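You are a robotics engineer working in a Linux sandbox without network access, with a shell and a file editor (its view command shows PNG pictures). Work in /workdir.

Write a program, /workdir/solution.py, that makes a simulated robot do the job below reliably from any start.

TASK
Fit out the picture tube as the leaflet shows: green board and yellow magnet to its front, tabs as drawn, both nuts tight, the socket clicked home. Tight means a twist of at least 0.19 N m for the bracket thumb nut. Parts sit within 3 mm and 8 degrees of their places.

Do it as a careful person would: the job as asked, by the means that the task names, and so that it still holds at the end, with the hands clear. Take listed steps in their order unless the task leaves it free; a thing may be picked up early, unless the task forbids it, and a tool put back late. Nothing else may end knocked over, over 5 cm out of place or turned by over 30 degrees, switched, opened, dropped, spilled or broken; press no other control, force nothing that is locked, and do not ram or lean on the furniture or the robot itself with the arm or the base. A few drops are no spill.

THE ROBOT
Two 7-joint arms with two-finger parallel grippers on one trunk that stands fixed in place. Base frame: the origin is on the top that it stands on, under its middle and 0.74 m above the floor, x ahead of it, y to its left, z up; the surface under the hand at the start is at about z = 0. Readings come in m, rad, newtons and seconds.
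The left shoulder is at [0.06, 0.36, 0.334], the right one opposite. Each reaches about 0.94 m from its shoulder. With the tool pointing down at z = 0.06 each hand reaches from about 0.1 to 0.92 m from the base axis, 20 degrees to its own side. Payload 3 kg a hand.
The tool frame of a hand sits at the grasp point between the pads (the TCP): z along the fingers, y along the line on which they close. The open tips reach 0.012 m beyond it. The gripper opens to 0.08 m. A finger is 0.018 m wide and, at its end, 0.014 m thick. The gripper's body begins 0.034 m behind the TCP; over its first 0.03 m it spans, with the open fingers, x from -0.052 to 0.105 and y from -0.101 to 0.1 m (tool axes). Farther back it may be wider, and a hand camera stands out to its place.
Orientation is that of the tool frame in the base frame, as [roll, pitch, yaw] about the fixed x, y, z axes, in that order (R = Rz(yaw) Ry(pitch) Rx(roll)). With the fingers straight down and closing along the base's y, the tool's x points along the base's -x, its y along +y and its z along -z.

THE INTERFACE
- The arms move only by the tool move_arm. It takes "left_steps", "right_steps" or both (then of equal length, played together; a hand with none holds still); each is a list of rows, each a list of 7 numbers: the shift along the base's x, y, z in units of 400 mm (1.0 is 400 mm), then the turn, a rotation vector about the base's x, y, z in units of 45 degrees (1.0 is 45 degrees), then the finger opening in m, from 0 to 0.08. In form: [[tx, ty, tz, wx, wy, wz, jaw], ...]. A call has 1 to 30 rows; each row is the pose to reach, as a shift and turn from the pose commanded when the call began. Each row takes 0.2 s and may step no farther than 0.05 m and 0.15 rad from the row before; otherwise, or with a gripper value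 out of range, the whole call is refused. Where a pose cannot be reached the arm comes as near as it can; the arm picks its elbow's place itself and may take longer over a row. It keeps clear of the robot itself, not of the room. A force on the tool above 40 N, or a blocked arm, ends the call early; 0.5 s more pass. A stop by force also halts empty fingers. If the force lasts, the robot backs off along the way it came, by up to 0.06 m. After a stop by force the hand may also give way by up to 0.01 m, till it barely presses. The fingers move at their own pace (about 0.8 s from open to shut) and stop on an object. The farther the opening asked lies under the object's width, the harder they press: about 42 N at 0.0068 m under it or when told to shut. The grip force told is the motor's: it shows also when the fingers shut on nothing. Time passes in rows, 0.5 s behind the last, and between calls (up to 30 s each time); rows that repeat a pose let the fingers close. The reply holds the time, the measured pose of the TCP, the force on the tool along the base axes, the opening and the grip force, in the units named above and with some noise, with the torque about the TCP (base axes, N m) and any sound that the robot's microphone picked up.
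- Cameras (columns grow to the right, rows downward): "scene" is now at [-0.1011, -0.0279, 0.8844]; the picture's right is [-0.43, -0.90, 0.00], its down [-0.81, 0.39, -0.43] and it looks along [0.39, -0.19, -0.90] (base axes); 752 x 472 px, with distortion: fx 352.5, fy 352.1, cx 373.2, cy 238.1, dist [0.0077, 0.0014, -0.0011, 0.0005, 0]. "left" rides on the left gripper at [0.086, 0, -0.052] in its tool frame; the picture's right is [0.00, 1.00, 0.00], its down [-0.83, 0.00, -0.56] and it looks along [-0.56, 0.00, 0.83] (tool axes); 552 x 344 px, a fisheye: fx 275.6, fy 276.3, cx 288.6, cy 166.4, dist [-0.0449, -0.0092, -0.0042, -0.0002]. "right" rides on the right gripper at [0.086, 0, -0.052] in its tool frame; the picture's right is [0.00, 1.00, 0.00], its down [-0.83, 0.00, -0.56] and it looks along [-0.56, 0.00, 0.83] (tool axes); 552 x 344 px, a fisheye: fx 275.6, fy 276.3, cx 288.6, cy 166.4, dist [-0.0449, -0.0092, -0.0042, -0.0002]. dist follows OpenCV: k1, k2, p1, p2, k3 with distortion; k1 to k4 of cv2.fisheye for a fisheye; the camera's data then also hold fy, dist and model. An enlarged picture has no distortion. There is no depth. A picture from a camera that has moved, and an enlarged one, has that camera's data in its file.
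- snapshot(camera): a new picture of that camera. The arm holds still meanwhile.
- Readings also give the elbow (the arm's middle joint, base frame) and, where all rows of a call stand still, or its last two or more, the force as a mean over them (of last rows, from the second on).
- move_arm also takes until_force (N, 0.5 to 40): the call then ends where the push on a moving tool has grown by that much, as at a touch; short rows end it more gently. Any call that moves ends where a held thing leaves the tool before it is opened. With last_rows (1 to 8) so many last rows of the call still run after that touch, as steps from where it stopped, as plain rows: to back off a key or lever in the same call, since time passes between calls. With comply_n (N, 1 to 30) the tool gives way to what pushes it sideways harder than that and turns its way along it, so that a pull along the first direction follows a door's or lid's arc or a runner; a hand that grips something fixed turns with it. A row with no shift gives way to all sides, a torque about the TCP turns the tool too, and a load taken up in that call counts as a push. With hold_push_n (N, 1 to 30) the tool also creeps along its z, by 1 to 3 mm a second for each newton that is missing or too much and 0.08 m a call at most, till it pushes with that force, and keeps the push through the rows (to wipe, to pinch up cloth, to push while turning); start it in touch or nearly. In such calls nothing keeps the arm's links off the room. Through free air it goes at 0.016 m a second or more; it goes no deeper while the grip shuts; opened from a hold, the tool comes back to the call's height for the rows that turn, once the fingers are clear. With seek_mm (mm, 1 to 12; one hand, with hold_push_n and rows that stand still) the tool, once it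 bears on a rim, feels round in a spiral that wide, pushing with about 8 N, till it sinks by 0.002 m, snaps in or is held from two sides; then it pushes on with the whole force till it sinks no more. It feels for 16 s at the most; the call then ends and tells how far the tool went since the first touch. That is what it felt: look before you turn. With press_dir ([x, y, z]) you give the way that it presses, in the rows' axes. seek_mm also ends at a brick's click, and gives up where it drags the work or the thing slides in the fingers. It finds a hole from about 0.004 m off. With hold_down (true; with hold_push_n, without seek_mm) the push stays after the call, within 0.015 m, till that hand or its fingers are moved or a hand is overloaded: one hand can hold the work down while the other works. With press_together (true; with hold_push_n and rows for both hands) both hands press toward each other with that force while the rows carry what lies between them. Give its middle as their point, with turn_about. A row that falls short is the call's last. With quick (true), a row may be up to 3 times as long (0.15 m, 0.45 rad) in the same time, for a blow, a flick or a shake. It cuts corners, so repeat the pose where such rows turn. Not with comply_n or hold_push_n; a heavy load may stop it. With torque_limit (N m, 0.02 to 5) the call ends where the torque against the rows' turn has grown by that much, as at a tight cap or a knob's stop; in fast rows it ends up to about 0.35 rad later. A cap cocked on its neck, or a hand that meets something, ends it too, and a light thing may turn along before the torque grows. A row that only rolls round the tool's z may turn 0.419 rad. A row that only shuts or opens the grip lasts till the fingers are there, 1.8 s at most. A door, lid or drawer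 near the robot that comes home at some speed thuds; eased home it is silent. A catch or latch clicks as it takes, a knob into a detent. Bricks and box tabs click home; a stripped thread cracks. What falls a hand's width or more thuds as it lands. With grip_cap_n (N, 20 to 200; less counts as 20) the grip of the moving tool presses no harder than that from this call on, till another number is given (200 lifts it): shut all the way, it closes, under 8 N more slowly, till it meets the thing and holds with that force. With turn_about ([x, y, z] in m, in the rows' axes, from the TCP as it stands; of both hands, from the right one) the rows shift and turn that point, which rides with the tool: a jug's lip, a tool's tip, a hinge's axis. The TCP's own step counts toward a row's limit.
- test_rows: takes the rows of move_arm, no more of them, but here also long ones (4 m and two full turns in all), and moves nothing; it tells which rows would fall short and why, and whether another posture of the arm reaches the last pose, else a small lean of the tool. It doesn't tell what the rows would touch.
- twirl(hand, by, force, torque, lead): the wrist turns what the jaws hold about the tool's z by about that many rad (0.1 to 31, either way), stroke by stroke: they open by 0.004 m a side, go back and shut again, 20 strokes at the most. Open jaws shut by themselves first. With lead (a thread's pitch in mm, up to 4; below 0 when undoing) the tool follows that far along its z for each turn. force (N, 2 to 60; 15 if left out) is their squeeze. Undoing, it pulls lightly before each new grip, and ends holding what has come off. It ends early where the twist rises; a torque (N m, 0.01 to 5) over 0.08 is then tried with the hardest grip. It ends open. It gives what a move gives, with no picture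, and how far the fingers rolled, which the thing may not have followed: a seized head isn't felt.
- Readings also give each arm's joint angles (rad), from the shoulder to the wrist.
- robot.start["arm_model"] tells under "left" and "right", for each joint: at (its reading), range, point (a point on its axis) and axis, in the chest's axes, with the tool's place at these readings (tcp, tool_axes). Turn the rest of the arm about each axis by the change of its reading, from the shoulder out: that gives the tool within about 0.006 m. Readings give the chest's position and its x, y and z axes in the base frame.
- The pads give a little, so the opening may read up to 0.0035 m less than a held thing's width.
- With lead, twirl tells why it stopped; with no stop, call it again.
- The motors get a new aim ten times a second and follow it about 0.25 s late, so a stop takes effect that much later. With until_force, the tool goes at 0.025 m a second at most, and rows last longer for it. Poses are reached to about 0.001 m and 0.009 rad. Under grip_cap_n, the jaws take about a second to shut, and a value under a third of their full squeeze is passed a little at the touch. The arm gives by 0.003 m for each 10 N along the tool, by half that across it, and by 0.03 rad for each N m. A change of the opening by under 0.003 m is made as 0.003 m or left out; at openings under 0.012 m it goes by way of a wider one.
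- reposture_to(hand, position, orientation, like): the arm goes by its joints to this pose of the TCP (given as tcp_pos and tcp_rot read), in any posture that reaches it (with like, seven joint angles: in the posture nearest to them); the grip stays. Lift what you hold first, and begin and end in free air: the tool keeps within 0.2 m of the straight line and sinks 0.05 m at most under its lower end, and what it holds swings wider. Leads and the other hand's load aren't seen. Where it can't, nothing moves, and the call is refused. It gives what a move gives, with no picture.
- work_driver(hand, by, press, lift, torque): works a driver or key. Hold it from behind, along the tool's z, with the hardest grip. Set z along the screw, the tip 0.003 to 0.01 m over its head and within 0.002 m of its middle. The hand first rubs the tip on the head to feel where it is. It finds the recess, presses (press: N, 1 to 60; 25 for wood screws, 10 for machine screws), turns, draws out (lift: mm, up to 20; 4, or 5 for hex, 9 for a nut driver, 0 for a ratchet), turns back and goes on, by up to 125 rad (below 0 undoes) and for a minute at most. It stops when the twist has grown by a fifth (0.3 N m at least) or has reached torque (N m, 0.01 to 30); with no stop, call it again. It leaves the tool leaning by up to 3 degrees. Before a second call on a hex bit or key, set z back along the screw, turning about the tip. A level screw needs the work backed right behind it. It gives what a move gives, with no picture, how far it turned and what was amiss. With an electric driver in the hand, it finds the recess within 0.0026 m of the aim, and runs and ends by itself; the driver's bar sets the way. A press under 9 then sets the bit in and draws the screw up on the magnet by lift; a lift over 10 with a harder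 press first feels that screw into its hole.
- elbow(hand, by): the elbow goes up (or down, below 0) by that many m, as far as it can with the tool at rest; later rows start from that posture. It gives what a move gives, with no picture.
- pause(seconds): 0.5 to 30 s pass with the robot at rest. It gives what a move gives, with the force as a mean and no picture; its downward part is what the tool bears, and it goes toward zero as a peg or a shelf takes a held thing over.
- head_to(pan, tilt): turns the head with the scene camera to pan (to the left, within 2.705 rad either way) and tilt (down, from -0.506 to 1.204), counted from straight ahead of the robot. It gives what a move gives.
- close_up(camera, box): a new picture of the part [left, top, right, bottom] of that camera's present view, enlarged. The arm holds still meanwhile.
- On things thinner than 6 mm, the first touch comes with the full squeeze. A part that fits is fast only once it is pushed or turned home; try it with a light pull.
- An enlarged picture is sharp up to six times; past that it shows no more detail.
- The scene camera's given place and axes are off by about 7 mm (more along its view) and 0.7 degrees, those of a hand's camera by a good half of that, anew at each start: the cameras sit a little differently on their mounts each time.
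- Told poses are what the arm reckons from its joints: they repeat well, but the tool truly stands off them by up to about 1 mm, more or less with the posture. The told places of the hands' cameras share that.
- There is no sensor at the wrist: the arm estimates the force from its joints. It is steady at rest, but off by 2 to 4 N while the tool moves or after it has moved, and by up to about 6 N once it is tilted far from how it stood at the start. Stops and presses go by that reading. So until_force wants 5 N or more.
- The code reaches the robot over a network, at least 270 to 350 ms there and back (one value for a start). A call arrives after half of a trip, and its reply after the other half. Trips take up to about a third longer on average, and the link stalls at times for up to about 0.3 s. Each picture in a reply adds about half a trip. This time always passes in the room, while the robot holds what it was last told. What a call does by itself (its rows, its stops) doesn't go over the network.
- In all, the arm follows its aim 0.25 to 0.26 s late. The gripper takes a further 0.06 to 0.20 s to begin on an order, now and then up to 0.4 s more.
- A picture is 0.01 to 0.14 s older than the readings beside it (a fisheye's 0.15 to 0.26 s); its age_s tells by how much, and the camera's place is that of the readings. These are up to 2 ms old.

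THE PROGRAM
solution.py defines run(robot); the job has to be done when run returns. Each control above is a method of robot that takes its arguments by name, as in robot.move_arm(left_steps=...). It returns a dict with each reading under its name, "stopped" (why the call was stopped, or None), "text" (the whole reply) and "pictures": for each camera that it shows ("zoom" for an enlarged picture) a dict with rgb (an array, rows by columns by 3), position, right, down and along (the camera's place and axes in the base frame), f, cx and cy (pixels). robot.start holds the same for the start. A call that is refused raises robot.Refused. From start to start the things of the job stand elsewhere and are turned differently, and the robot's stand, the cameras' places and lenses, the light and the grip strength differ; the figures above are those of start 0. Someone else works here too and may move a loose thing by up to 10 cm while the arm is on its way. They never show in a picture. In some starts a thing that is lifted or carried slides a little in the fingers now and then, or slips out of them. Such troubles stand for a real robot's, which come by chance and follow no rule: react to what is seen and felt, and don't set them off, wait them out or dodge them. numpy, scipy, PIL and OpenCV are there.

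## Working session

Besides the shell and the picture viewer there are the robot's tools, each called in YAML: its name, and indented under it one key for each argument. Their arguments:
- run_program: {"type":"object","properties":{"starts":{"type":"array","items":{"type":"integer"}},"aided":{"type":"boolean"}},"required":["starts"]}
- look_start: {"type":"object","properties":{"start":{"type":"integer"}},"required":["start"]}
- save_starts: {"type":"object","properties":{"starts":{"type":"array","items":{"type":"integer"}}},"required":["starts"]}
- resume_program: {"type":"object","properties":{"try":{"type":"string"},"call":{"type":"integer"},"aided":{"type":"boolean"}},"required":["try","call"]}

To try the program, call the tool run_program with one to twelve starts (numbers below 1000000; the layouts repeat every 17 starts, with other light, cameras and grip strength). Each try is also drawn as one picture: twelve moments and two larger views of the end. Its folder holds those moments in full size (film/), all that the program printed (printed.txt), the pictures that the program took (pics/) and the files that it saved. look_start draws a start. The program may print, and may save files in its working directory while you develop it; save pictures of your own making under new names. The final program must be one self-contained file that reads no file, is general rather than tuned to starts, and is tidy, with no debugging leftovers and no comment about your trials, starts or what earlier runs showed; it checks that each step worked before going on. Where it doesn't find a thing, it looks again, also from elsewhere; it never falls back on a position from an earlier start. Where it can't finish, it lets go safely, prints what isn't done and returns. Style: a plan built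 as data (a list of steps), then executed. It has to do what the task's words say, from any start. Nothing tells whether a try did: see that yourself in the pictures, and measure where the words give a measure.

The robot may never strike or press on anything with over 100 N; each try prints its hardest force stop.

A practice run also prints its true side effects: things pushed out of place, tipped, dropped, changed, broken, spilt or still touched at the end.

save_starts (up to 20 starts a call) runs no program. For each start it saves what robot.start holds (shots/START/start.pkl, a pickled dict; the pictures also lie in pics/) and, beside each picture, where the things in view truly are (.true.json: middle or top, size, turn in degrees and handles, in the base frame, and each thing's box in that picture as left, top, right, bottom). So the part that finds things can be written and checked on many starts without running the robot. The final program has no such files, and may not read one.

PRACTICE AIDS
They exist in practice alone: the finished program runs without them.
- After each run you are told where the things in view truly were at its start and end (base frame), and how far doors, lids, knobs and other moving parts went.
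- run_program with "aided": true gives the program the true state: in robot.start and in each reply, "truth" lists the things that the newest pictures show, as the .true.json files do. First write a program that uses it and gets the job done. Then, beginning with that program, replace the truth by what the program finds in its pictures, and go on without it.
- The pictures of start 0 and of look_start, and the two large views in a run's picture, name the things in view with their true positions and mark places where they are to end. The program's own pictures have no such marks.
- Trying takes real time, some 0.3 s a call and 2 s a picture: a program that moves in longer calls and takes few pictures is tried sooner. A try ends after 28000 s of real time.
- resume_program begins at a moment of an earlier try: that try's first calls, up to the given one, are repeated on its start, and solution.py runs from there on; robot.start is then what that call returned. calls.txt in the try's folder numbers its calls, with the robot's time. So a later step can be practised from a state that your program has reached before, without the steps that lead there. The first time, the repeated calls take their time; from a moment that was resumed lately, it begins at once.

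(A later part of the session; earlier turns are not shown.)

```bash
cd /workdir; cat src/f_scene* src/g_plan* src/h_eye*
```

```text
# ---------------------------------------------------------------- reading the scene

PLAIN = 0.3                         # how plainly the colour of a nose has to show


def bench_chroma(views):
    """The chroma of the green bench, from the greener pixels of the pictures."""
    pixels = np.concatenate([chroma_of(cv2.blur(v.rgb, (3, 3)))[::3, ::3].reshape(-1, 2) for v in views])
    return np.median(pixels[pixels[:, 0] < np.percentile(pixels[:, 0], 30)], 0) + (.015, 0)


def find_tube(views, bench):
    """The tube's pose from pictures of the bench, by its stand and the red spot on its front, or None."""
    found = []
    for view in views:
        for T in search_edges(view, STAND, view.aim(), .2, 1.5 * MM, np.arange(0, 180, 2) * DEG, keep=3):
            if view.shows(apply(T, STAND_FACE), bench, BEIGE) > 0.5:
                found.append(fit_edges([view], STAND, T, (.003, .003, .004, 0, 0, .03), .002))
    T, share = max(found, key=lambda f: f[1], default=(None, 0))
    if share < 0.45:
        return None
    ways = [level(T[:3, 3] * (1, 1, 0), azimuth_of(side * T[:3, 0])) for side in (1, -1)]
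    red = [sum(v.shows(apply(T, ANODE), bench, SCARLET) for v in views) for T in ways]
    return ways[int(np.argmax(red))] if abs(red[0] - red[1]) > 0.2 else None


def turn_to_nose(views, bench, part, T):
    """T turned to where the colour and the edges of the part's nose show, and how plainly its colour does."""
    n, turns = part.nose, np.arange(720) * 0.5 * DEG
    spin = (T[:3, :3] @ Rotation.from_rotvec(turns[:, None] * UP).as_matrix()).transpose(0, 2, 1)
    patch = box_points((part.radius + MM, n.reach - MM / 2), (MM / 2 - n.half, n.half - MM / 2), (n.top, n.top), 1.5 * MM)
    rim = np.vstack([oblong(part.radius, n.reach - bevel, n.half - bevel, n.top, sides=3) for bevel in (0, .8 * MM)])
    patch, places, along = patch @ spin + T[:3, 3], rim[:, 0] @ spin + T[:3, 3], rim[:, 1] @ spin
    tints, edges = [], []
    for view in [view for view in views if view.inside(view.project(patch)).mean() > 0.8]:
        step = max(0.25 * MM, 0.8 / view.scale(T[:3, 3]))
        steep, flat = (((sample(view.tone, view.project(places + way * step))
                         - sample(view.tone, view.project(places - way * step))) ** 2).sum(-1)
                       for way in (np.cross(along, T[:3, 2]), along))
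        edges.append(((steep - flat) / (steep + flat + 4 * FAINT ** 2)).mean(1))
        tints.append(np.tanh(np.maximum((view.chroma(patch) - bench) @ n.tint, 0) / 0.2).mean(1))
    if not tints:
        return T, 0
    tint = np.mean(tints, 0)
    best = ndimage.gaussian_filter1d(tint + 0.5 * np.mean(edges, 0), 2, mode="wrap").argmax()
    return T @ level((0, 0, 0), turns[best]), tint[best] - np.median(tint)


def fit_part(view, bench, part, starts, slack, reach):
    """The best fit of a part's edges from some poses; `slack` leaves out the turn about its own axis."""
    slack = (*slack, .08 if part.symmetry > 1 else 0)
    T, share = max((fit_edges([view], part.edges(), T, slack, reach) for T in starts), key=lambda fit: fit[1])
    if part.nose:
        T, plain = turn_to_nose([view], bench, part, T)
        share *= plain > PLAIN
    return T, share


def sightings(view, bench, part, centre, reach, keep=4):
    """Where a picture shows the part, level and within `reach` of `centre`: [(share of its edges, pose)]."""
    step = np.clip(0.9 / view.scale(centre + UP * part.height), 0.3 * MM, 1.2 * MM)
    turns = {BRACKET: np.arange(0, 180, 1.5), SOCKET: np.arange(0, 45, 5)}.get(part, np.zeros(1)) * DEG
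    found = []
    for T in search_edges(view, np.vstack(part.rims), centre, reach, step * (1 + (part is BRACKET)), turns, keep):
        if view.shows(apply(T, circle(part.face, part.height)[:, 0]), bench, part.colour) < 0.5:
            continue
        T, plain = turn_to_nose([view], bench, part, T) if part.nose else (T, 1)
        if plain > PLAIN:
            found.append(fit_part(view, bench, part, [T], (.002, .002, .001, 0, 0), 1.2 * MM)[::-1])
    return sorted(found, key=lambda f: -f[0])


def find_parts(views, bench, part):
    """Where pictures of the bench show a part: [(score, pose)], the best first."""
    seen = sorted([s for v in views for z in part.lies_at for s in sightings(v, bench, part, v.aim(z), .27, keep=10)],
                  key=lambda s: -s[0])
    found = []
    while seen:
        T = seen[0][1]
        same = [np.linalg.norm(other[:2, 3] - T[:2, 3]) < .01 for _, other in seen]
        shares, seen = [s[0] for s, alike in zip(seen, same) if alike], [s for s, alike in zip(seen, same) if not alike]
        T[2, 3] = min(part.lies_at, key=lambda z: abs(z - T[2, 3]))
        if part.nose:
            T = turn_to_nose(views, bench, part, T)[0]
        found.append((shares[0] + 0.25 * sum(shares[1:2]), T))
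    return sorted(found, key=lambda f: -f[0])


def flattened(view, edges, T, centre):
    """Edges as they fall along the lines of sight on the level plane through `centre`, counted from there."""
    rays = (apply(T, edges[:, 0] + step * edges[:, 1]) - view.T[:3, 3] for step in (0, 0.1 * MM))
    places, ahead = (view.T[:3, 3] - centre + ray * (centre[2] - view.T[2, 3]) / ray[:, 2:] for ray in rays)
    return np.stack([places, (ahead - places) / np.linalg.norm(ahead - places, axis=1, keepdims=True)], 1)


def find_fallen(views, bench, part, spot):
    """How a part lies near a spot on the bench, whichever way up, by pictures from several sides: its pose, or None."""
    step, lifts = (1.6 if part is BRACKET else 0.9) * MM, np.arange(4) * .005
    centre, found = spot + UP * part.radius / 2, []
    grid = plane(centre, 1.8 * part.size(), step)
    near = np.linalg.norm(grid - centre, axis=-1, keepdims=True) < 0.8 * part.size()
    fields = [np.dstack([edge_field(view, grid + UP * lift, step) for lift in lifts]) for view in views]
    for T in [part.set_on(spot, T) for T in part.attitudes()]:
        match = near * sum(match_edges(field, flattened(view, part.contours(view.eye(T)), T, centre), step)
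                           for view, field in zip(views, fields))
        row, column, k = np.unravel_index(match.argmax(), match.shape)
        found.append((match.max() - 3 * lifts[k], shifted(T, grid[row, column] - centre + UP * lifts[k])))
    slack = (.003, .003, .003, .15, .15, .05 * (part is BRACKET))
    T, share = max((fit_edges(views, part.edges(), T, slack, 2.5 * step, showing=part.contours)
                    for _, T in sorted(found, key=lambda f: -f[0])[:8]), key=lambda fit: fit[1])
    if share < 0.33:
        return None
    return turn_to_nose(views, bench, part, T)[0] if part.nose else T


class Relief:
    """Whatever stands on the bench: the room that no line of sight to bare bench has passed through."""
    STEP, LOW, HIGH = .005, np.array([0, -1.1, 0]), np.array([.76, .5, .38])
    CEILING = .28                   # nothing on the bench is higher
    SLENDER = 1.45                  # nor higher than that many times its width

    def __init__(self, views, bench):
        xs, ys, self.zs = (np.arange(a, b, self.STEP) for a, b in zip(self.LOW, self.HIGH))
        self.floor = np.stack(np.meshgrid(xs, ys, [0], indexing="ij"), -1)[:, :, 0]
        self.centre, self.radius, self.top = (self.LOW + self.HIGH)[:2] / 2, 1, self.CEILING + .02
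        bare = [(v, self.bare(v, bench)) for v in views]
        taken, self.filled = (~self.clear(bare, self.floor + UP * z) for z in (0, .007))
        full = np.zeros(taken.shape + (int(self.CEILING / self.STEP),), bool)
        full[taken] = ~self.clear(bare, self.floor[taken][:, None] + UP * self.zs[:full.shape[2], None])
        labels, _ = ndimage.label(full)
        heights = (np.isin(labels, labels[taken, 0]) * np.arange(1, full.shape[2] + 1)).max(-1) * self.STEP
        patches, n = ndimage.label(taken)
        width = 2 * self.STEP * ndimage.maximum(ndimage.distance_transform_edt(taken), patches, np.arange(n + 1))
        self.heights, self.field = np.minimum(heights, self.SLENDER * width[patches]), None

    @staticmethod
    def bare(view, bench):
        """The pixels that show bare bench."""
        rgb = cv2.blur(view.rgb, (3, 3))
        green = np.uint8(within(chroma_of(rgb) - bench, BENCH) & (rgb[..., 1] > 20) & (rgb[..., 1] < GLARE))
        green = cv2.morphologyEx(green, cv2.MORPH_OPEN, np.ones((5, 5)))
        _, labels, stats, _ = cv2.connectedComponentsWithStats(green, connectivity=4)
        return green * (stats[:, cv2.CC_STAT_AREA] > 600)[labels]

    @staticmethod
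    def clear(bare, points):
        seen = np.zeros(points.shape[:-1], bool)
        for view, mask in bare:
            pixels = view.project(points[~seen])
            inside = view.inside(pixels)
            inside[inside] = mask[tuple(np.rint(pixels[inside]).astype(int).T[::-1])]
            seen[~seen] = inside
        return seen

    def leave_out(self, obstacles, margin):
        """Forget what is known better as these obstacles."""
        for o in obstacles:
            self.heights[o.distance(self.floor - UP) < margin] = 0
            self.filled[o.distance(self.floor - UP) < margin / 3] = False
        self.field = None

    def news(self, earlier):
        """The spots where something lies that an earlier relief doesn't have."""
        patches, n = ndimage.label(ndimage.binary_opening(self.filled & ~earlier.filled, np.ones((2, 2))))
        return [self.floor[patches == k + 1].mean(0) for k in range(n)]

    def corners(self):
        return np.empty((0, 3))

    def distance(self, p):
        if self.field is None:
            heights = ndimage.grey_opening(self.heights, 2)
            heights = np.maximum(heights, ndimage.maximum_filter(heights, 3) * (heights > 0))
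            free = self.zs >= heights[..., None]
            self.field = np.float32((ndimage.distance_transform_edt(free) - 0.5) * self.STEP)
            self.field -= np.float32(np.clip((self.zs - .08) * 0.1, 0, .012))
        index = (p - self.LOW) / self.STEP
        gap = ndimage.map_coordinates(self.field, np.moveaxis(index, -1, 0), order=1, mode="nearest")
        return np.hypot(np.maximum(gap, 0), np.maximum(self.LOW[0] - .015 - p[..., 0], 0)) + np.minimum(gap, 0)

# ---------------------------------------------------------------- choosing grips

CARRY = .180                        # height of a held part's underside while it is moved over the tube
DRAG = .035                         # how far a part is drawn out of a tight place
LOW_LEANS = np.array([-25, -10, 5, 20, 35, 45, 52]) * DEG   # at these the hand gets down to the bench


@dataclass(frozen=True)
class Seat:
    """Where a part belongs, in the tube's frame."""
    part: Part
    height: float
    turn: float = 0.0
    post: int = 0                   # on the neck (0), or on the post to the left (1) or right (-1) of the tube's x
    gates: tuple = (.168,)          # heights of the underside just before it has to pass over something

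    def __str__(self):
        return {1: "left ", 0: "", -1: "right "}[self.post] + self.part.name

    def pose(self, tube):
        return tube @ level((0, self.post * POST_SPAN, self.height), self.turn)


@dataclass(frozen=True)
class Grip:
    """How the tool stands on a part: the camera's side from the part's x, the lean, and the shift to that side."""
    side: float
    lean: float
    slide: float = 0.0
    floor: float = 0.0              # how high over the bench the part lies
    aside: float = 0.0              # a shift along the closing line: the fingers draw the part in as they shut

    def opening(self, part):
        return 2 * (part.radius + abs(self.aside)) + (.010 if self.aside else .016)

    def pad_drop(self):
        """How far the pads' lowest corner hangs under their middle."""
        return .009 * (np.cos(self.lean) + abs(np.sin(self.lean)))

    def height_on(self, part):
        """Height of the pads' middle over the part's underside, with the whole hand clear of the bench."""
        body = (HAND_BODY - (0, 0, PAD_MIDDLE)) @ tool_pose((0, 0, 0), 0, self.lean)[2, :3]
        return max(part.grip_height, max(self.pad_drop() + .001, .002 - body.min()) - self.floor)

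    def tool_on(self, part):
        """The tool's pose in the part's frame."""
        T = tool_pose(heading(self.side) * self.slide + UP * self.height_on(part), self.side, self.lean)
        return T @ pose((0, self.aside, -PAD_MIDDLE))

    def suits(self, part):
        """Whether the pads get enough of the part, and keep off its nose."""
        overlap = part.height - self.height_on(part) + self.pad_drop()
        return (overlap > min(.0045, 0.7 * part.height) and abs(wrap(self.side, np.pi)) <= part.free
                and self.opening(part) <= .08)

    def resembles(self, other):
        return abs(wrap(self.side - other.side)) + abs(self.lean - other.lean) + 10 * abs(self.slide - other.slide) < 0.3

    def plainness(self):
        """1 for the grip that is surest to hold a part, and less for awkward ones."""
        return 1 - 0.3 * abs(self.lean - 20 * DEG) - 12 * abs(self.aside) - 2 * abs(self.slide)


def at_height(T, z):
    return shifted(T, UP * (z - T[2, 3]))


def way_down(tool):
    return [shifted(tool, UP * HOVER * t) for t in (1, .5, 0)]


def lowest(seat, tool):
    """How low the hand can bring a part's underside before the gripper's body nears the tube's pins."""
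    if seat.part in (BRACKET, NUT):
        return seat.height
    palm = apply(tool, np.array([0, 0, -PALM]))
    over = palm[2] + (np.hypot(*palm[:2]) - .006) * np.tan(np.arccos(-tool[2, 2]))
    return max(seat.height, PIN_TOP + .004 - over)


def beside(part, goal, tool, tube):
    """The pose of a held part at which the camera sees both it and the tube's pins."""
    T = pose((*tube[:2, 3], CARRY)) @ pose(-goal[:3, 3]) @ goal
    toward = heading(azimuth_of((goal @ tool)[:3, 1 if part is BRACKET else 0]))
    room = .03 if part is BRACKET else .016
    return shifted(T, -toward * ((part.outline() @ goal[:3, :3].T @ toward).max() + room))


def alike(part, T):
    """The poses in which a part looks as it does at T."""
    n = part.symmetry or 18
    return [T @ level((0, 0, 0), k * 2 * np.pi / n) for k in range(n)]


def turned_like(part, T, other):
    """T, turned to lie as near to the azimuth of `other` as the part's symmetry allows."""
    turn = azimuth_of(other[:3, 0]) - azimuth_of(T[:3, 0])
    return pose(T[:3, 3], UP * (turn - (wrap(turn, 2 * np.pi / part.symmetry) if part.symmetry else 0))) @ pose(-T[:3, 3]) @ T


def off_bench(tool, jaw):
    """The pose `tool`, raised as far as it takes to keep the hand off the bench."""
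    return shifted(tool, UP * max(0, MM - apply(tool, hand_points(jaw))[:, 2].min()))


def righting_lean(tool):
    """For a tool's pose in a part's frame: the lean that sets the part most nearly upright, and the tilt left."""
    lean = np.arctan2(tool[2, 0], -tool[2, 2])
    best = np.clip(lean, LOW_LEANS[0], LOW_LEANS[-1])
    return best, abs(lean - best)


@dataclass
class Choice:
    """A way to move a part: taken at the pose `start` with `grip`, it is brought to the pose `goal`."""
    score: float = 0.0
    grip: Grip = None
    start: np.ndarray = None
    goal: np.ndarray = None


class Grips:
    """Finds grips in which the arm can both take a part and bring it to its place."""

    def __init__(self, arm):
        self.arm = arm
        self.shunned = []           # poses at which the hand has met something

    def score(self, tools, jaw):
        found = self.arm.course(tools, hand_points(jaw), keep=1)
        return found[0][0] if found else 0

    def at_bench(self, tool, jaw):
        """How easily the hand comes down to the pose `tool`."""
        if any(np.all(abs(tool - T) < (0.4, 0.4, 0.4, .02)) for T in self.shunned):
            return 0
        score = self.score(way_down(tool), jaw)
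        return score if score and self.arm.allows(tool, jaw) else 0

    def take(self, part, T, grip):
        """How easily the hand takes a part, and nothing else with it."""
        tool = T @ grip.tool_on(part)
        score = self.at_bench(tool, grip.opening(part))
        return score if score and self.arm.space.hand_gaps(tool[None], hand_points(2 * part.radius))[0][0] > MM else 0

    def room_for(self, part, T):
        return nearest(self.arm.space.room, apply(T, part.outline())[None] + UP * .006)[0] > .005

    @staticmethod
    def way_in(seat, goal, tool, tube):
        """The tool's poses from beside the neck down to the seat."""
        heights = np.linspace(CARRY, lowest(seat, tool) + .006, 3)
        return [T @ tool for T in [beside(seat.part, goal, tool, tube)] + [at_height(goal, z) for z in heights]]

    def for_tube(self, seat, tube, floor):
        """The grips that can fit a part, the best first."""
        part, goal = seat.part, seat.pose(tube)
        if part is BRACKET:
            options = [(T, Grip(0, lean * DEG, slide, floor)) for T in alike(part, goal) for lean in (20, 25, 30, 40)
                       for slide in (-.06, -.066, -.072)]
        else:
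            toward, options = azimuth_of(self.arm.kin.shoulder - goal[:3, 3]), []
            for azimuth in toward + np.arange(-90, 91, 15) * DEG:
                T = turned_like(part, goal, level((0, 0, 0), azimuth))
                side = round(wrap(azimuth - azimuth_of(T[:3, 0])), 4)
                options += [(T, Grip(side, lean * DEG)) for lean in ((25, 35, 45) if part is NUT else (35, 40, 45))]
        fits = [Choice(self.score(self.way_in(seat, T, grip.tool_on(part), tube), 2 * part.radius + .008), grip, goal=T)
                for T, grip in options if grip.suits(part)]
        return sorted([fit for fit in fits if fit.score > 0], key=lambda fit: -fit.score)

    def direct(self, part, T, fits):
        """The best of `fits` in which the part can be taken from T."""
        best, tried = Choice(), set()
        for fit in fits:
            if fit.score > best.score and fit.grip not in tried:
                tried.add(fit.grip)
                for start in alike(part, T):
                    ease = self.take(part, start, fit.grip)
                    score = min(fit.score, ease) + 0.01 * ease
                    if score > best.score:
                        best = replace(fit, score=score, start=start)
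        return best

    def any_takes(self, part, T):
        """The best few of all grips in which the part can be taken from T."""
        slides = (-.07, -.062, .062, .07) + (0,) * int(T[2, 3] == 0) if part is BRACKET else (0,)
        grips = [Grip(side * DEG, lean * DEG, slide, T[2, 3], aside * MM) for side in range(0, 360, 10)
                 for lean in (-30, -20, -10, 0, 10, 20, 35, 45, 50, 55) for slide in slides
                 for aside in (0, -6, 6, -12, 12, -20, 20, -27, 27)]
        rated = []
        for grip in sorted([grip for grip in grips if grip.suits(part)], key=lambda grip: -grip.plainness()):
            if sum(score > EASY * grip.plainness() for score, _ in rated) >= 8:
                break
            rated.append((self.leeway(part, T, grip, -0.25), grip))
        best = []
        for _, grip in sorted(rated, key=lambda r: -r[0]):
            if len(best) < 8 and not any(grip.resembles(other) for other in best):
                best.append(grip)
        best[:3] = [self.improved(part, T, grip) for grip in best[:3]]
        takes = [Choice(min(EASY, self.take(part, T, grip)) * grip.plainness(), grip, T) for grip in best]
        return sorted([take for take in takes if take.score > 0], key=lambda take: -take.score)

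    def leeway(self, part, T, grip, least):
        """A rough score for taking a part; below 0 and down to `least`, it tells how much room is missing."""
        tools = [shifted(T @ grip.tool_on(part), UP * height) for height in (0, HOVER)]
        layers = self.arm.ratings(tools, hand_points(grip.opening(part)), least)
        score = min([np.minimum(own, room).max() for _, own, room in layers], default=least)
        return min(score, min(score, EASY) * grip.plainness())

    def improved(self, part, T, grip):
        """A grip near `grip` that leaves the arm more room, found by small random changes."""
        best, slide = self.leeway(part, T, grip, -0.25), grip.slide
        for size in np.linspace(1, 0.3, 200 if best < 0.7 * EASY else 0):
            change = self.arm.space.random.normal(0, size, 4) * (4 * DEG * (part is not BRACKET), 3 * DEG, MM, 3 * MM)
            other = Grip(grip.side + change[0], np.clip(grip.lean + change[1], -35 * DEG, 58 * DEG),
                         np.clip(grip.slide + change[2], slide - .006, slide + .006), grip.floor, grip.aside + change[3])
            score = self.leeway(part, T, other, min(best, 0)) if other.suits(part) else best
            if score > best:
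                best, grip = score, other
        return grip

    def by_way_of(self, part, T, fits, places):
        """The best way to move a part to one of `places` from which it can be fitted."""
        takes, best = self.any_takes(part, T), Choice()
        for laid in places:
            if not takes or best.score > 0.9 * min(takes[0].score, fits[0].score):
                break
            if not self.room_for(part, laid):
                continue
            onward = None
            for take in [take for take in takes if take.score > best.score]:
                score = min(take.score, self.take(part, laid, replace(take.grip, aside=0)))
                if score > best.score:
                    onward = onward or self.direct(part, laid, fits[:6])
                    if min(score, onward.score) > best.score:
                        best = replace(take, score=min(score, onward.score), goal=laid)
        return best

    def way_to_right(self, part, T):
        """The best pose of the tool to take a part that leans or has tipped over, so that it can be set upright."""
        turns = azimuth_of(T[:3, 0 if part is BRACKET else 2]) + np.arange(0, 360, 5) * DEG
        slides = np.arange(-7, 8) * .011 if part is BRACKET else (0,)
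        free, options = max(part.free, 12 * DEG), []
        for turn, lean in product(turns, LOW_LEANS):
            to_nose, _, askew = np.arcsin(0.999 * abs(tool_pose(STILL, turn, lean)[:3, 1] @ T[:3, :3]))
            for slide, aside in product(slides, (0, -.004, .004)) if to_nose < free and askew < 30 * DEG else ():
                pads = apply(T, np.array([slide, 0, max(part.grip_height, part.height / 2)]))
                tool = off_bench(tool_pose(pads, turn, lean) @ pose((0, aside, -PAD_MIDDLE)), part.opening())
                flaws = (2 * righting_lean(np.linalg.inv(T) @ tool)[1], 2 * askew, (to_nose / free) ** 2,
                         0.5 * abs(lean - 10 * DEG), 50 * (tool[2, 3] - pads[2]), 4 * abs(slide), 50 * abs(aside))
                options.append((np.exp(-sum(flaws)), tool))
        best = Choice()
        for worth, tool in sorted(options, key=lambda option: -option[0]):
            score = worth * EASY > best.score and worth * min(EASY, self.at_bench(tool, part.opening()))
            if score > best.score:
                best = Choice(score, start=tool)
        return best

    def way_to_drag(self, part, T):
        """For a part that is hard to take, the best way to draw it into more room by one open finger on its top.

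        The choice holds the tool's first and last pose.
        """
        space, top, best = self.arm.space, T[:3, 3] + UP * part.height, Choice()
        if part is BRACKET or any(take.score > DOUBTFUL for take in self.any_takes(part, T)):
            return best
        for side, finger in product(np.arange(0, 360, 4) * DEG, (1, -1)):
            shift = -finger * DRAG * tool_pose(top, side)[:3, 1]
            room = nearest(space.room + space.body, top + np.outer((0, .5, 1), shift)[:, None], within=.2)
            gain = min(1, 2 * np.diff(room).min() / (DRAG / 2))
            for lean in np.arange(-39, 40, 3) * DEG:
                if gain * EASY > best.score:
                    tool = tool_pose(top, side, lean) @ pose((.005 * np.sign(lean), -finger * .047, -.012))
                    tools = [shifted(tool, way) for way in (shift / 3 + UP * HOVER, shift / 3, STILL, shift)]
                    score = gain * min(EASY, self.score(tools, .08))
                    if score > best.score:
                        best = Choice(score, start=tool, goal=tools[-1])
        return best

# ---------------------------------------------------------------- the hand's camera

class Eye:
    """The right hand's camera."""

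    def __init__(self, arm):
        self.arm, self.mount = arm, np.eye(4)
        self.lens = View(arm.robot.start["pictures"]["right"])
        self.on_tool = np.linalg.inv(arm.T) @ self.lens.told

    def whole(self):
        return View(self.arm.robot.snapshot(camera="right")["pictures"]["right"], self.mount)

    def cut(self, box):
        reply = self.arm.robot.close_up(camera="right", box=[float(side) for side in box])
        return View(reply["pictures"]["zoom"], self.mount)

    def zoom(self, points, margin):
        """An enlarged picture of some points, with a margin round them."""
        self.lens.T = self.arm.T @ self.on_tool @ self.mount
        pixels, size = self.lens.project(points), np.array(self.lens.rgb.shape[1::-1])
        half = np.clip(np.ptp(pixels, axis=0).max() / 2 + margin * self.lens.scale(points.mean(0)), 40, size[1] / 2 - 1)
        middle = np.clip((pixels.min(0) + pixels.max(0)) / 2, half + .5, size - half - .5)
        return self.cut([*middle - half, *middle + half])

    def tool_to_see(self, point, azimuth, lean, distance):
        """The tool's pose at which the camera looks at a point from a distance."""
        T = tool_pose((0, 0, 0), azimuth, lean)
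        return shifted(T, point - apply(T @ self.on_tool, UP * distance))
```

```bash
cd /workdir; sed -n 1,300p src/i_job.py
```

```text
# ---------------------------------------------------------------- the job

WALL = Block((1.24, -.3), 0, (.5, 1.5), 1.5)
UNSEEN = Block((.64, -.3), 0, (.5, 1.5), Relief.CEILING)    # where things may stand, before the bench is known
LEFT_REST = np.array([.40, .38, .40])
SURVEY_HEIGHT = .35
LOOKOUTS = [(.30, -.70, 180, 38), (.36, -.58, 180, 15), (.30, -.45, 180, 38), (.36, -.33, 180, 15),
            (.30, -.20, 180, 38), (.36, -.08, 180, 15), (.30, .05, 180, 38)]        # x, y, the camera's side, lean
OVERLOOKS = [(.56, -.10, 0, 0), (.56, -.35, 0, 0), (.56, -.60, 0, 0), (.22, -.94, 180, 30)]     # to see behind things
TILE = (158, 0, 418, 260)                                   # the part of the picture that the fingers leave free
SEEN, SURE = 0.47, 0.55                                     # the share of edges that tells a part: close, from afar
KIT = .48                                                   # the tube's own parts lie within this distance of it
STROKE, SPIN_HEIGHT, TURNING_JAW = 1.56, .135, .034
WRENCH_STROKE, WRENCH_HEIGHT = 0.7, .129
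TIGHT = 0.28                                                # N m as read: the task's 0.19, and the wrist's own drag
BEAR_DOWN = 15                                              # N


def happens(outcomes, times):
    """Whether so many of the outcomes are true; no more of them are drawn than that takes."""
    return len(list(islice(filter(None, outcomes), times))) == times


class Job:
    """What is known of the bench, and the things that the robot can do on it."""

    def __init__(self, robot):
        self.robot, self.arm = robot, Arm(robot)
        self.eye, self.grips = Eye(self.arm), Grips(self.arm)
        self.bench = self.tube = None
        self.relief = self.clutter = None                   # what stands on the bench, and what did at first
        self.tiles, self.wholes, self.rounds = [], [], 0    # the last pictures of the bench
        self.things, self.rests, self.strangers = None, [], []
        self.fitted = []                                    # the seats that have their part
        self.held = self.tool = None                        # the part in the hand, and the tool's pose in its frame
        self.lost = {}                                      # where the hand was when it lost a part

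    # ------------------------------------------------------------ getting to know the bench

    def clear_left_hand(self):
        """Lift both hands over everything on the bench, and take the left one out of the way."""
        start = np.array(self.robot.start["left_tcp_pos"])
        way = [start, np.maximum(start, (-1, -1, LEFT_REST[2])), LEFT_REST]
        rows = [p for a, b in zip(way, way[1:]) for p in np.linspace(a, b, int(np.linalg.norm(b - a) / .045) + 2)[1:]]
        reply = self.robot.move_arm(left_steps=[[*map(float, (p - start) / 0.4), 0, 0, 0, 0.08] for p in rows])
        if np.linalg.norm(reply["left_tcp_pos"] - LEFT_REST) > .05:
            raise Failed("the left hand didn't get there")
        if self.arm.T[2, 3] < SURVEY_HEIGHT - .02:
            self.arm.glide(at_height(self.arm.T, SURVEY_HEIGHT))

    def furnish(self, without=None):
        """Tell the arm what stands in the room."""
        room = [WALL, UNSEEN]
        if self.relief:
            room = [WALL, self.relief, *self.rests, *tube_obstacles(self.tube)]
            room += [o for s in self.fitted if s is not without for o in s.part.obstacles(s.pose(self.tube))]
            room += [o for t in self.things or [] if t is not without for o in t.part.obstacles(t.T)]
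        self.arm.space.furnish(room)

    def look_round(self):
        """Take pictures of the whole bench from above, each time from somewhat other places."""
        aside, turn = [(0, 0), (.05, 12), (-.05, -12)][self.rounds % 3]
        self.rounds, self.tiles, self.wholes = self.rounds + 1, [], []
        self.furnish()
        if self.arm.jaw < .08:
            self.arm.set_jaw(.08)
        for k, (x, y, side, lean) in enumerate(LOOKOUTS + OVERLOOKS):
            try:
                self.arm.reach([tool_pose((x, y + aside, SURVEY_HEIGHT), (side + turn) * DEG, lean * DEG)])
            except NoWay:
                continue
            self.wholes.append(self.eye.whole())
            if k < len(LOOKOUTS):
                self.tiles.append(self.eye.cut(TILE))
        if not self.tiles:
            raise NoWay("the arm can't look at the bench")
        self.bench = bench_chroma(self.tiles)

    def map_bench(self):
        """Work out what stands on the bench, besides the robot, the tube and its parts."""
        self.relief = Relief(self.wholes + self.tiles, self.bench)
        foot = self.arm.kin.shoulder[:2]
        self.relief.leave_out([Pillar(foot - (x, 0), .095, 0) for x in (.005, .04, .08)] + [Pillar((0, 0), .05, 0)], .012)
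        self.relief.leave_out([*tube_obstacles(self.tube), *self.rests], .015)
        self.relief.leave_out([o for t in self.things or [] for o in t.part.obstacles(t.T)], .015)
        self.furnish()

    def locate_tube(self):
        self.look_round()
        self.tube = find_tube(self.tiles, self.bench)
        if self.tube is None:
            raise Failed("the tube wasn't seen")
        self.map_bench()

    def calibrate(self):
        """Find how the camera sits on the hand, from pictures of the tube from three sides."""
        cap, views = apply(self.tube, UP * CAP_TOP), []
        toward = azimuth_of(self.arm.kin.shoulder - cap) + self.arm.space.random.uniform(-5, 5) * DEG
        self.eye.mount = np.eye(4)
        for side, lean, distance in [(-60, 35, .15), (0, 45, .12), (60, 35, .15)]:
            self.arm.reach([self.eye.tool_to_see(cap, toward + side * DEG, lean * DEG, distance)])
            views.append(self.eye.zoom(np.vstack([apply(self.tube, STAND[:, 0]), cap]), .02))
        slack = (.01, .01, 0, 0, 0, .05) + 3 * (.004,) + 3 * (.006,)
        T, _ = fit_edges(views, STAND, self.tube, slack, .008)
        pins = [find_pins(view, T, .005) for view in views]
        if any(p is None for p in pins):
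            raise Failed("the tube's pins weren't seen")
        marks = [(UP * PIN_TOP, view.project(p)) for view, p in zip(views, pins)]
        for view in views:
            view.T = view.told
        T, share = fit_edges(views, STAND, T, slack, .008, marks)
        if share < 0.4:
            raise Failed("the pictures of the tube don't agree")
        self.tube, self.eye.mount = T, np.linalg.inv(views[0].told) @ views[0].T
        for view in self.tiles + self.wholes:
            view.T = view.told @ self.eye.mount

    def take_stock(self):
        """Find the parts that are still to be fitted, in the last pictures of the bench or else in new ones."""
        if not self.tiles:
            self.look_round()
            T = find_tube(self.tiles, self.bench)
            if T is not None and not np.allclose(T[:2, [0, 3]], self.tube[:2, [0, 3]], atol=(.04, .005)):
                self.tube = T
        wanted = [seat.part for seat in SEATS if seat not in self.fitted]
        taken, self.things = tube_obstacles(self.tube)[:1], []
        found = [(score, part, T) for part in dict.fromkeys(wanted) for score, T in find_parts(self.tiles, self.bench, part)]
        for score, part, T in sorted(found, key=lambda f: -f[0]):
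            place = T[:3, 3] * (1, 1, 0)
            others = taken + [o for p, o in self.strangers if p is part]
            if (part in wanted and score > SURE and np.linalg.norm(place - self.tube[:3, 3]) < KIT
                    and nearest(others, place[None, None])[0] > 0):
                wanted.remove(part)
                self.things.append(Thing(part, T))
                taken += part.obstacles(T)
                if T[2, 3] > 0 and not self.rests:
                    self.rests = [Block(place, azimuth_of(T[:3, 0]), REST_HALF, REST_TOP)]
        self.map_bench()
        self.tiles = []
        return wanted

    def locate_parts(self):
        missing, self.clutter = self.take_stock(), self.relief
        if missing and self.rounds < 3:
            raise Failed("not seen: " + ", ".join(part.name for part in missing))

    # ------------------------------------------------------------ measuring

    def gauge_tube(self):
        """Measure the tube anew from where the hand is: its turn by the stand, its place by the pins."""
        view = self.eye.zoom(apply(self.tube, STAND[:, 0]), .015)
        T, share = fit_edges([view], STAND, self.tube, (.004, .004, .001, 0, 0, .03), .005)
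        T = T if share > 0.15 else self.tube
        pins = find_pins(self.eye.zoom(apply(T, CAP[:, 0] + UP * CAP_TOP), .012), T, .008)
        if pins is None:
            self.things = None
            raise Failed("the tube's pins weren't seen")
        self.tube = level(pins * (1, 1, 0), azimuth_of(T[:3, 0]))

    def visit_tube(self):
        """Go over the tube and measure it anew."""
        if self.things is None:
            self.take_stock()
        self.furnish()
        for _ in self.viewpoints(apply(self.tube, UP * CAP_TOP), .15):
            return self.gauge_tube()
        raise NoWay("the arm can't look at the tube")

    def gauge_hold(self):
        """Measure how the part sits in the hand."""
        part, T = self.held, self.arm.T @ np.linalg.inv(self.tool)
        view = self.eye.zoom(apply(T, part.outline()), .012)
        firm, loose = (.002, .002, .001, .005, .005), (.002, .002, .004, .1, .1)
        best, share = fit_part(view, self.bench, part, [T], loose if part is BRACKET else firm, 2 * MM)
        starts = [T, best]
        if share < 0.6:
            across = self.arm.T[:3, 1]
            for drop in (0, .004, .008):
                starts += [turned_like(part, S, T) for _, S in sightings(view, self.bench, part, T[:3, 3] - UP * drop, .012, 2)]
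            starts += [pose(self.arm.T[:3, 3], across * tilt * DEG) @ pose(-self.arm.T[:3, 3]) @ T for tilt in (-20, -10, 10, 20)]
        other, more = fit_part(view, self.bench, part, starts, loose, 2 * MM)
        if more > share + 0.17:
            best, share = other, more
        if share < 0.4:
            raise Failed(f"the {part.name} doesn't sit in the hand as it should")
        self.tool = np.linalg.inv(best) @ self.arm.T

    def holds(self):
        return -.005 < self.arm.width - 2 * self.held.radius < .002 and self.arm.squeeze > 1

    def check_hold(self):
        if not self.holds():
            raise Failed(f"the {self.held.name} isn't in the hand")

    # ------------------------------------------------------------ moving parts

    def viewpoints(self, point, distance, leans=(35,)):
        """Take the camera to one side of a point after another, as far as the arm gets there."""
        toward = azimuth_of(self.arm.kin.shoulder - point)
        for lean, side in product(leans, (0, 55, -55, 110, -110, 180)):
            try:
                self.arm.reach([self.eye.tool_to_see(point, toward + side * DEG, lean * DEG, distance)])
            except NoWay:
                continue
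            yield True

    def look_at(self, thing):
        """A part's pose, from a close look at where it was: from here, and if need be from elsewhere."""
        part, share, T = thing.part, 0, None
        for _ in chain([None], islice(self.viewpoints(thing.T[:3, 3], .22), 2)):
            view = self.eye.zoom(apply(thing.T, part.outline()), .016)
            share, T = max([(share, T)] + sightings(view, self.bench, part, thing.T[:3, 3], .014), key=lambda s: s[0])
            if share > SEEN:
                return T
        self.things = None
        if share > 0.25:
            self.strangers.append((part, Pillar(T[:3, 3], .004, 1)))
        raise Failed(f"the {part.name} isn't where it was")

    def approach(self, thing, tool, jaw, onward=None):
        """Bring the open hand over the pose `tool`, and measure the part from close by; gives its pose."""
        arm, way = self.arm, way_down(tool)
        self.furnish(without=thing)
        arm.set_jaw(jaw)
        arm.reach(way, onward)
        T = self.look_at(thing)
        if not np.allclose(arm.T, way[0], atol=.03):
            arm.reach(way, onward)
        return at_height(T, thing.T[2, 3])

    def drag(self, thing, choice):
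        """Press a fingertip on a part, draw it along the bench, and see that it came along."""
        arm, shift = self.arm, (choice.goal - choice.start)[:3, 3]
        T = self.approach(thing, shifted(choice.start, shift / 3), .08)
        tool = shifted(choice.start, (T - thing.T)[:3, 3])
        for way in (shift / 3, STILL):
            arm.glide(shifted(tool, way + UP * .007))
        arm.lower(shifted(tool, -UP * .004), step=MM, until_force=22)
        arm.nudge(shift, step=.004)
        arm.nudge(UP * HOVER / 2)
        thing.T = shifted(T, 0.9 * shift)
        thing.T = at_height(self.look_at(thing), T[2, 3])

    def pick(self, thing, choice):
        """Look at a part from close by, take it and lift it."""
        part, tool = thing.part, choice.grip.tool_on(thing.part)
        onward = at_height(choice.goal, CARRY if choice.goal[2, 3] > REST_TOP else HOVER) @ tool
        T = self.approach(thing, choice.start @ tool, choice.grip.opening(part), onward)
        thing.T = T = turned_like(part, T, choice.start)
        if np.linalg.norm(turn_between(T, choice.start)) > 15 * DEG or not self.grips.take(part, T, choice.grip):
            raise Failed(f"the {part.name} lies otherwise than it seemed")
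        self.grasp(thing, T @ tool)

    def grasp(self, thing, tool):
        """Come down to the pose `tool`, take a part and lift it."""
        arm, part, T = self.arm, thing.part, thing.T
        arm.glide(shifted(tool, UP * (part.height + .012)), until_force=15)
        arm.lower(tool, until_force=10)
        if np.linalg.norm((arm.T - tool)[:3, 3]) > .0035:
            self.things = None
            self.grips.shunned.append(tool)
            raise Bumped(f"the hand met something beside the {part.name}")
        arm.shut(part.squeezes)
        centred = shifted(T, arm.T[:3, 1] * (arm.T[:3, 1] @ (arm.T - T)[:3, 3]))
        self.held, self.tool = part, np.linalg.inv(centred) @ arm.T
        self.things = [t for t in self.things if t is not thing]
        self.check_hold()
        arm.load = apply(np.linalg.inv(self.tool), part.outline())
        arm.nudge(UP * HOVER)
        self.check_hold()

    def release(self):
        self.arm.set_jaw(self.held.opening())
        self.held = self.arm.load = None

    def free_spots(self, count=3):
        """Places on the bench with much room round them, where the arm works easily."""
        grid = plane(np.array([.3, -.3, 0]), .4, .02).reshape(-1, 3)
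        radius = np.linalg.norm(grid[:, :2] - self.arm.kin.shoulder[:2], axis=1)
        grid = grid[(radius > .28) & (radius < .5) & (grid[:, 0] > .15)]
        room = nearest(self.arm.space.room, grid[:, None], within=.12) - 0.1 * np.linalg.norm(grid - self.tube[:3, 3], axis=1)
        spots = []
        for spot in grid[np.argsort(-room)]:
            if len(spots) < count and all(np.linalg.norm(spot - other) > .08 for other in spots):
                spots.append(spot)
        return spots

    def places_for(self, thing):
        """Poses to which a part may be moved: the bracket stays on its rest, where it has one."""
        if thing.T[2, 3] > 0:
            rest = level((*self.rests[0].centre, REST_TOP), azimuth_of(thing.T[:3, 0]))
            return [rest @ level((along, 0, 0), turn * DEG) for turn in (0, 15, -15, 30, -30, 45, -45)
                    for along in (0, -.02, .02)]
        return [level(spot, turn * DEG) for spot in [thing.T[:3, 3], *self.free_spots()] for turn in range(0, 360, 30)]

    def place_to_lay(self):
        """A pose on the bench for the held part: with room round it, and as nearly upright as the hand can bring it."""
        part, lean, places = self.held, righting_lean(self.tool)[0], []
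        for spot, turn in product(self.free_spots(), range(0, 360, 30)):
```

```bash
cd /workdir; sed -n 301,600p src/i_job.py; cat src/y_plan.py
```

```text
            T = part.set_on(spot, tool_pose(STILL, turn * DEG, lean) @ np.linalg.inv(self.tool))
            tool = off_bench(T @ self.tool, part.opening())
            places.append((self.grips.room_for(part, T) * self.grips.at_bench(tool, part.opening()), tool))
        return max(places, key=lambda place: place[0])[1] @ np.linalg.inv(self.tool)

    def lay_down(self, T=None):
        """Set the held part on the bench, at T or else wherever there is room; gives it as a thing that lies there."""
        arm, part = self.arm, self.held
        self.furnish()
        T = self.place_to_lay() if T is None else T
        arm.reach(way_down(T @ self.tool))
        self.check_hold()
        arm.nudge(-UP * HOVER / 2)
        arm.lower(shifted(T @ self.tool, UP * MM / 2), until_force=8)
        self.release()
        arm.nudge(UP * HOVER)
        thing = Thing(part, part.settled(T))
        if self.things is not None:
            self.things.append(thing)
        return thing

    def examine(self, part, spot):
        """How a part that has fallen lies near a spot, by pictures from three sides: its pose, or None."""
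        size, spot = part.size(), spot * (1, 1, 0)
        self.furnish()
        views = [self.eye.zoom(spot[None], 2.5 * size) for _ in islice(self.viewpoints(spot, .18 + size, (8, 55, 30)), 3)]
        return find_fallen(views, self.bench, part, spot) if views else None

    def set_upright(self, thing):
        """Take a part that leans or has tipped over, and lay it down anew till it lies as it should."""
        part = thing.part
        for _ in range(5):
            self.furnish(without=thing)
            choice = Choice() if part.lies_well(thing.T) else self.grips.way_to_right(part, thing.T)
            if not choice.score:
                break
            self.arm.set_jaw(part.opening())
            self.arm.reach(way_down(choice.start))
            self.grasp(thing, choice.start)
            thing = self.lay_down()
            T = self.examine(part, thing.T[:3, 3])
            thing.T = thing.T if T is None else T
        thing.T = part.settled(thing.T)
        thing.T = part.settled(self.look_at(thing))

    def recover(self, part):
        """Look closely at whatever may be a part that has fallen, and see that it lies as it should."""
        seen, near = [t for t in self.things if t.part is part], self.lost.get(part, self.tube[:3, 3])
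        for thing in seen:
            T = self.examine(part, thing.T[:3, 3])
            if T is not None:
                thing.T = T
                self.set_upright(thing)
        if len(seen) < sum(seat.part is part for seat in SEATS if seat not in self.fitted):
            for spot in sorted(self.relief.news(self.clutter), key=lambda spot: np.linalg.norm(spot - near))[:6]:
                T = self.examine(part, spot)
                if T is not None:
                    self.things.append(Thing(part, T))
                    self.relief.leave_out(part.obstacles(T), .012)
                    self.set_upright(self.things[-1])
                    break
        self.lost.pop(part, None)

    def ways(self, seat, thing):
        """The best way to fit a part as it lies and, where that is hard, the best way to move it first."""
        self.furnish(without=thing)
        fits = self.grips.for_tube(seat, self.tube, thing.T[2, 3])
        direct = self.grips.direct(thing.part, thing.T, fits)
        if not fits or direct.score > min(.05, 0.5 * fits[0].score):
            return direct, Choice()
        return direct, self.grips.by_way_of(thing.part, thing.T, fits, self.places_for(thing))

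    def fetch(self, seat):
        """Take a part in a grip that can fit it, if need be after moving it to a better place; gives its goal."""
        part, moved = seat.part, False
        if not any(t.part is part for t in self.things or []):
            self.take_stock()
        if part in self.lost or not any(t.part is part for t in self.things):
            self.recover(part)
        for _ in range(5):
            ways = [(*self.ways(seat, thing), thing) for thing in self.things if thing.part is part]
            if not ways:
                raise Failed(f"the {part.name} wasn't seen")
            direct, detour, thing = max(ways, key=lambda way: max(way[0].score, 0.3 * way[1].score))
            self.furnish(without=thing)
            ease = max(direct.score, detour.score)
            drag = self.grips.way_to_drag(part, thing.T) if ease < DOUBTFUL else Choice()
            if drag.score > 0.5 * ease:
                self.drag(thing, drag)
            elif direct.score > (0 if moved else 0.6 * detour.score):
                self.pick(thing, direct)
                return direct.goal
            elif detour.score:
                self.pick(thing, detour)
                self.lay_down(detour.goal)
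                moved = True
            else:
                break
        raise NoWay(f"the arm can't take the {part.name}")

    # ------------------------------------------------------------ fitting

    def underside(self):
        return (self.arm.T @ np.linalg.inv(self.tool))[2, 3]

    def thread(self, seat, goal, miss):
        """Measure the held part against the tube and lower it to its seat; tells whether it got there."""
        arm, part = self.arm, self.held
        self.gauge_hold()
        self.gauge_tube()
        goal = shifted(turned_like(part, seat.pose(self.tube), goal), miss[0] * heading(azimuth_of(arm.T[:3, 0])) + miss[1] * arm.T[:3, 1])
        self.furnish()
        if not self.grips.score(self.grips.way_in(seat, goal, self.tool, self.tube), 2 * part.radius + .008):
            raise NoWay(f"the {part.name} can't be fitted as it sits in the hand")
        low = THREAD_START if part is NUT else lowest(seat, self.tool)
        arm.glide(at_height(goal, CARRY + .002) @ self.tool)
        for height in (*seat.gates, low - (0 if low > seat.height and part is not NUT else .004)):
            arm.lower(at_height(goal, height) @ self.tool, until_force=8)
            self.check_hold()
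            if arm.stopped:
                break
        return self.underside() < low + .003

    def click_home(self):
        """Press the socket till it clicks, and try it with a light pull."""
        for push in (12, 20, 28):
            self.arm.lower(shifted(self.arm.T, -UP * .016), step=MM, until_force=push)
            self.arm.glide(shifted(self.arm.T, UP * .009), step=MM, until_force=7)
            if self.arm.stopped and self.underside() < SEATS[-1].height + .003:
                return self.arm.lower(shifted(self.arm.T, -UP * .008), step=MM, until_force=8)
        raise Failed("the socket didn't click home")

    def fit(self, seat):
        """Fetch a part, put it on the tube, and see that it sits as it should."""
        arm, part = self.arm, seat.part
        if seat not in self.fitted:
            goal = self.fetch(seat)
            self.furnish()
            arm.reach(self.grips.way_in(seat, goal, self.tool, self.tube))
            for miss in [(0, 0), (0, 0), (.7, 0), (-.7, 0), (0, .7), (0, -.7)]:
                self.check_hold()
                if self.thread(seat, goal, np.array(miss) * MM):
                    break
                arm.nudge(UP * (CARRY + .002 - self.underside()))
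                arm.glide(beside(part, goal, self.tool, self.tube) @ self.tool)
            else:
                raise Failed(f"the {part.name} doesn't go on")
            if part is SOCKET:
                self.click_home()
            rise = CARRY + .01 - self.underside()
            self.release()
            self.fitted.append(seat)
            arm.nudge(UP * rise)
        self.inspect(seat)

    def sight(self, part, poses):
        """Where a picture shows a part on the tube, near one of `poses`: its pose, or None."""
        view = self.eye.zoom(apply(poses[0], part.outline()), .012)
        T, share = fit_part(view, self.bench, part, poses, (.001, .001, .003, 0, 0), 2 * MM)
        return T if share > 0.35 else None

    def inspect(self, seat):
        """See that a part sits where it belongs: from where the hand is, and if need be from elsewhere."""
        height = THREAD_START if seat.part is NUT else seat.height
        self.furnish()
        for elsewhere in chain([False], self.viewpoints(at_height(seat.pose(self.tube), height)[:3, 3], .17)):
            if elsewhere:
                self.gauge_tube()
            T = self.sight(seat.part, [at_height(seat.pose(self.tube), height)])
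            if T is not None and abs(T[2, 3] - height) < .003 and abs(turn_between(seat.pose(self.tube), T)[2]) < 6 * DEG:
                return
        raise Failed(f"the {seat.part.name} doesn't sit as it should")

    def sight_nut(self, seat):
        """Where the nut between the open fingers is."""
        nut = self.sight(NUT, [level((*T[:2, 3], z)) for T in (seat.pose(self.tube), self.arm.T)
                               for z in np.linspace(seat.height, THREAD_START, 5)])
        if nut is None:
            raise Failed("the nut isn't on its stud")
        return nut[:3, 3]

    def tighten(self, seat):
        """Come to a nut from the side, run it down and pull it tight."""
        self.visit_tube()
        arm, centre = self.arm, at_height(seat.pose(self.tube), SPIN_HEIGHT)[:3, 3]
        outward = azimuth_of(centre - self.tube[:3, 3])
        way = [tool_pose(centre + heading(outward) * d, outward) for d in (.05, .025, 0)]
        self.furnish(without=seat)
        arm.set_jaw(NUT.opening())
        arm.reach(way + [tool_pose(centre, outward + t * STROKE) for t in (.25, .5, .25, 0, -.25, -.5)])
        try:
            arm.glide(way[-1], step=.01, until_force=8)
            if arm.stopped:
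                raise Bumped("the hand met something beside the nut")
            arm.glide(tool_pose((*self.sight_nut(seat)[:2], SPIN_HEIGHT), outward + STROKE / 2))
            arm.set_jaw(TURNING_JAW)
            seated = (self.spin_nut(seat) < seat.height + .0012 for _ in range(16))
            if not happens(seated, times=3):
                raise Failed("the nut doesn't come down")
            if not happens((self.wrench_nut(outward, rows=4, torque_limit=TIGHT) for _ in range(16)), times=2):
                raise Failed("the nut doesn't get tight")
            for _ in range(3):                              # a stop by torque may turn the nut back a little
                self.wrench_nut(outward, rows=12)
        finally:
            arm.set_jaw(NUT.opening())
            arm.glide(tool_pose((*arm.T[:2, 3], SPIN_HEIGHT), outward))
            arm.glide(way[0], step=.015)

    def take_nut(self):
        """Shut the fingers on the nut; gives the shift that eases the push from the side, as the tube stands loose."""
        shift = self.arm.yield_for(0)
        if abs(self.arm.width - 2 * NUT.radius) > .004:
            raise Failed("the nut isn't between the fingers")
        return shift

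    def spin_nut(self, seat):
        """Turn the nut by three strokes, and see how high it then is."""
        arm, start = self.arm, azimuth_of(self.arm.T[:3, 0])

        def roll(shift, begin, end, jaw):
            return [(shift, -UP * (begin + (end - begin) * t), jaw) for t in (0, .25, .5, .75, 1, 1)]

        arm.play(roll(self.take_nut(), 0, STROKE, 0))
        shift = UP * (SPIN_HEIGHT - arm.T[2, 3]) - arm.yield_for(TURNING_JAW)
        back = wrap(azimuth_of(arm.T[:3, 0]) - start)
        again = roll(shift, back, back + STROKE, 0) + roll(shift, back + STROKE, back, TURNING_JAW)
        arm.play(roll(shift, 0, back, TURNING_JAW) + 2 * again)
        return self.sight_nut(seat)[2]

    def wrench_nut(self, outward, rows, **options):
        """Take the nut low and turn it by a short stroke; tells whether the twist stopped that.

        The hand bears down meanwhile, so that the pads carry more twist before they slip.
        """
        arm, start = self.arm, tool_pose((*self.arm.T[:2, 3], WRENCH_HEIGHT), outward + WRENCH_STROKE / 2)
        arm.glide(start)
        shift = self.take_nut()
        turns = np.r_[np.zeros(5), np.linspace(0, WRENCH_STROKE, rows + 1), WRENCH_STROKE]
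        arm.play([(shift, -UP * turn, 0) for turn in turns], hold_push_n=BEAR_DOWN, **options)
        resisted = "torque" in (arm.stopped or "")
        unbend = UP * np.clip(arm.force[2], 0, BEAR_DOWN) * SPRING[2]
        arm.play([(unbend, STILL, jaw) for jaw in (0, TURNING_JAW, TURNING_JAW)])
        return resisted

    # ------------------------------------------------------------ after trouble, and at the end

    def back_off(self):
        """Get the hand empty and clear of everything."""
        arm = self.arm
        if self.held and not self.holds():
            self.lost[self.held], self.things = arm.T[:3, 3], None
            self.release()
        near_tube = self.tube is not None and np.linalg.norm(arm.T[:2, 3] - self.tube[:2, 3]) < .1
        arm.nudge(UP * max((CARRY + .035 if near_tube else HOVER + .02) - arm.T[2, 3], .02), until_force=15)
        if self.held:
            self.lay_down()

    def withdraw(self):
        self.furnish()
        self.arm.reach([tool_pose((*self.arm.T[:2, 3], SURVEY_HEIGHT), azimuth_of(self.arm.T[:3, 0]), 30 * DEG)])

# ---------------------------------------------------------------- the plan

TAB = 47.5 * DEG                    # from the tube's front to each centring ring's tab, as the leaflet draws them
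NUTS = [Seat(NUT, .113, post=post, gates=(STUD_TOP + .004,)) for post in (1, -1)]
SEATS = [Seat(CUSHION, .068), Seat(YOKE, .076), Seat(BRACKET, .108, 90 * DEG, gates=(.168, STUD_TOP + .004)), *NUTS,
         Seat(RED, .113, -TAB), Seat(BLUE, .121, TAB), Seat(MAGNET, .129), Seat(TRAP, .143),
         Seat(SOCKET, .164, gates=(PIN_TOP + .003,))]

PLAN = [("take the left hand out of the way", Job.clear_left_hand),
        ("find the tube", Job.locate_tube),
        ("calibrate the hand's camera", Job.calibrate),
        ("find the parts", Job.locate_parts),
        *[(f"fit the {seat}", Job.fit, seat) for seat in SEATS[:5]],
        *[(f"tighten the {seat}", Job.tighten, seat) for seat in NUTS],
        *[(f"fit the {seat}", Job.fit, seat) for seat in SEATS[5:]],
        ("take the hand clear", Job.withdraw)]
ATTEMPTS = 5


def attempt(job, name, action, *arguments):
    """Do one step; after trouble, get clear and try again. Tells whether it worked."""
    for tried in range(ATTEMPTS):
        try:
            if tried:
                job.back_off()
            action(job, *arguments)
            return True
        except (Failed, job.robot.Refused) as trouble:
            print(f"{name}: {trouble}")
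    return False


def run(robot):
    job = Job(robot)
    for k, step in enumerate(PLAN):
        if not attempt(job, *step):
            attempt(job, "let go", Job.back_off)
            attempt(job, *PLAN[-1])
            print("Not done: " + "; ".join(name for name, *_ in PLAN[k:]))
            return
    print("The picture tube is fitted out.")
```

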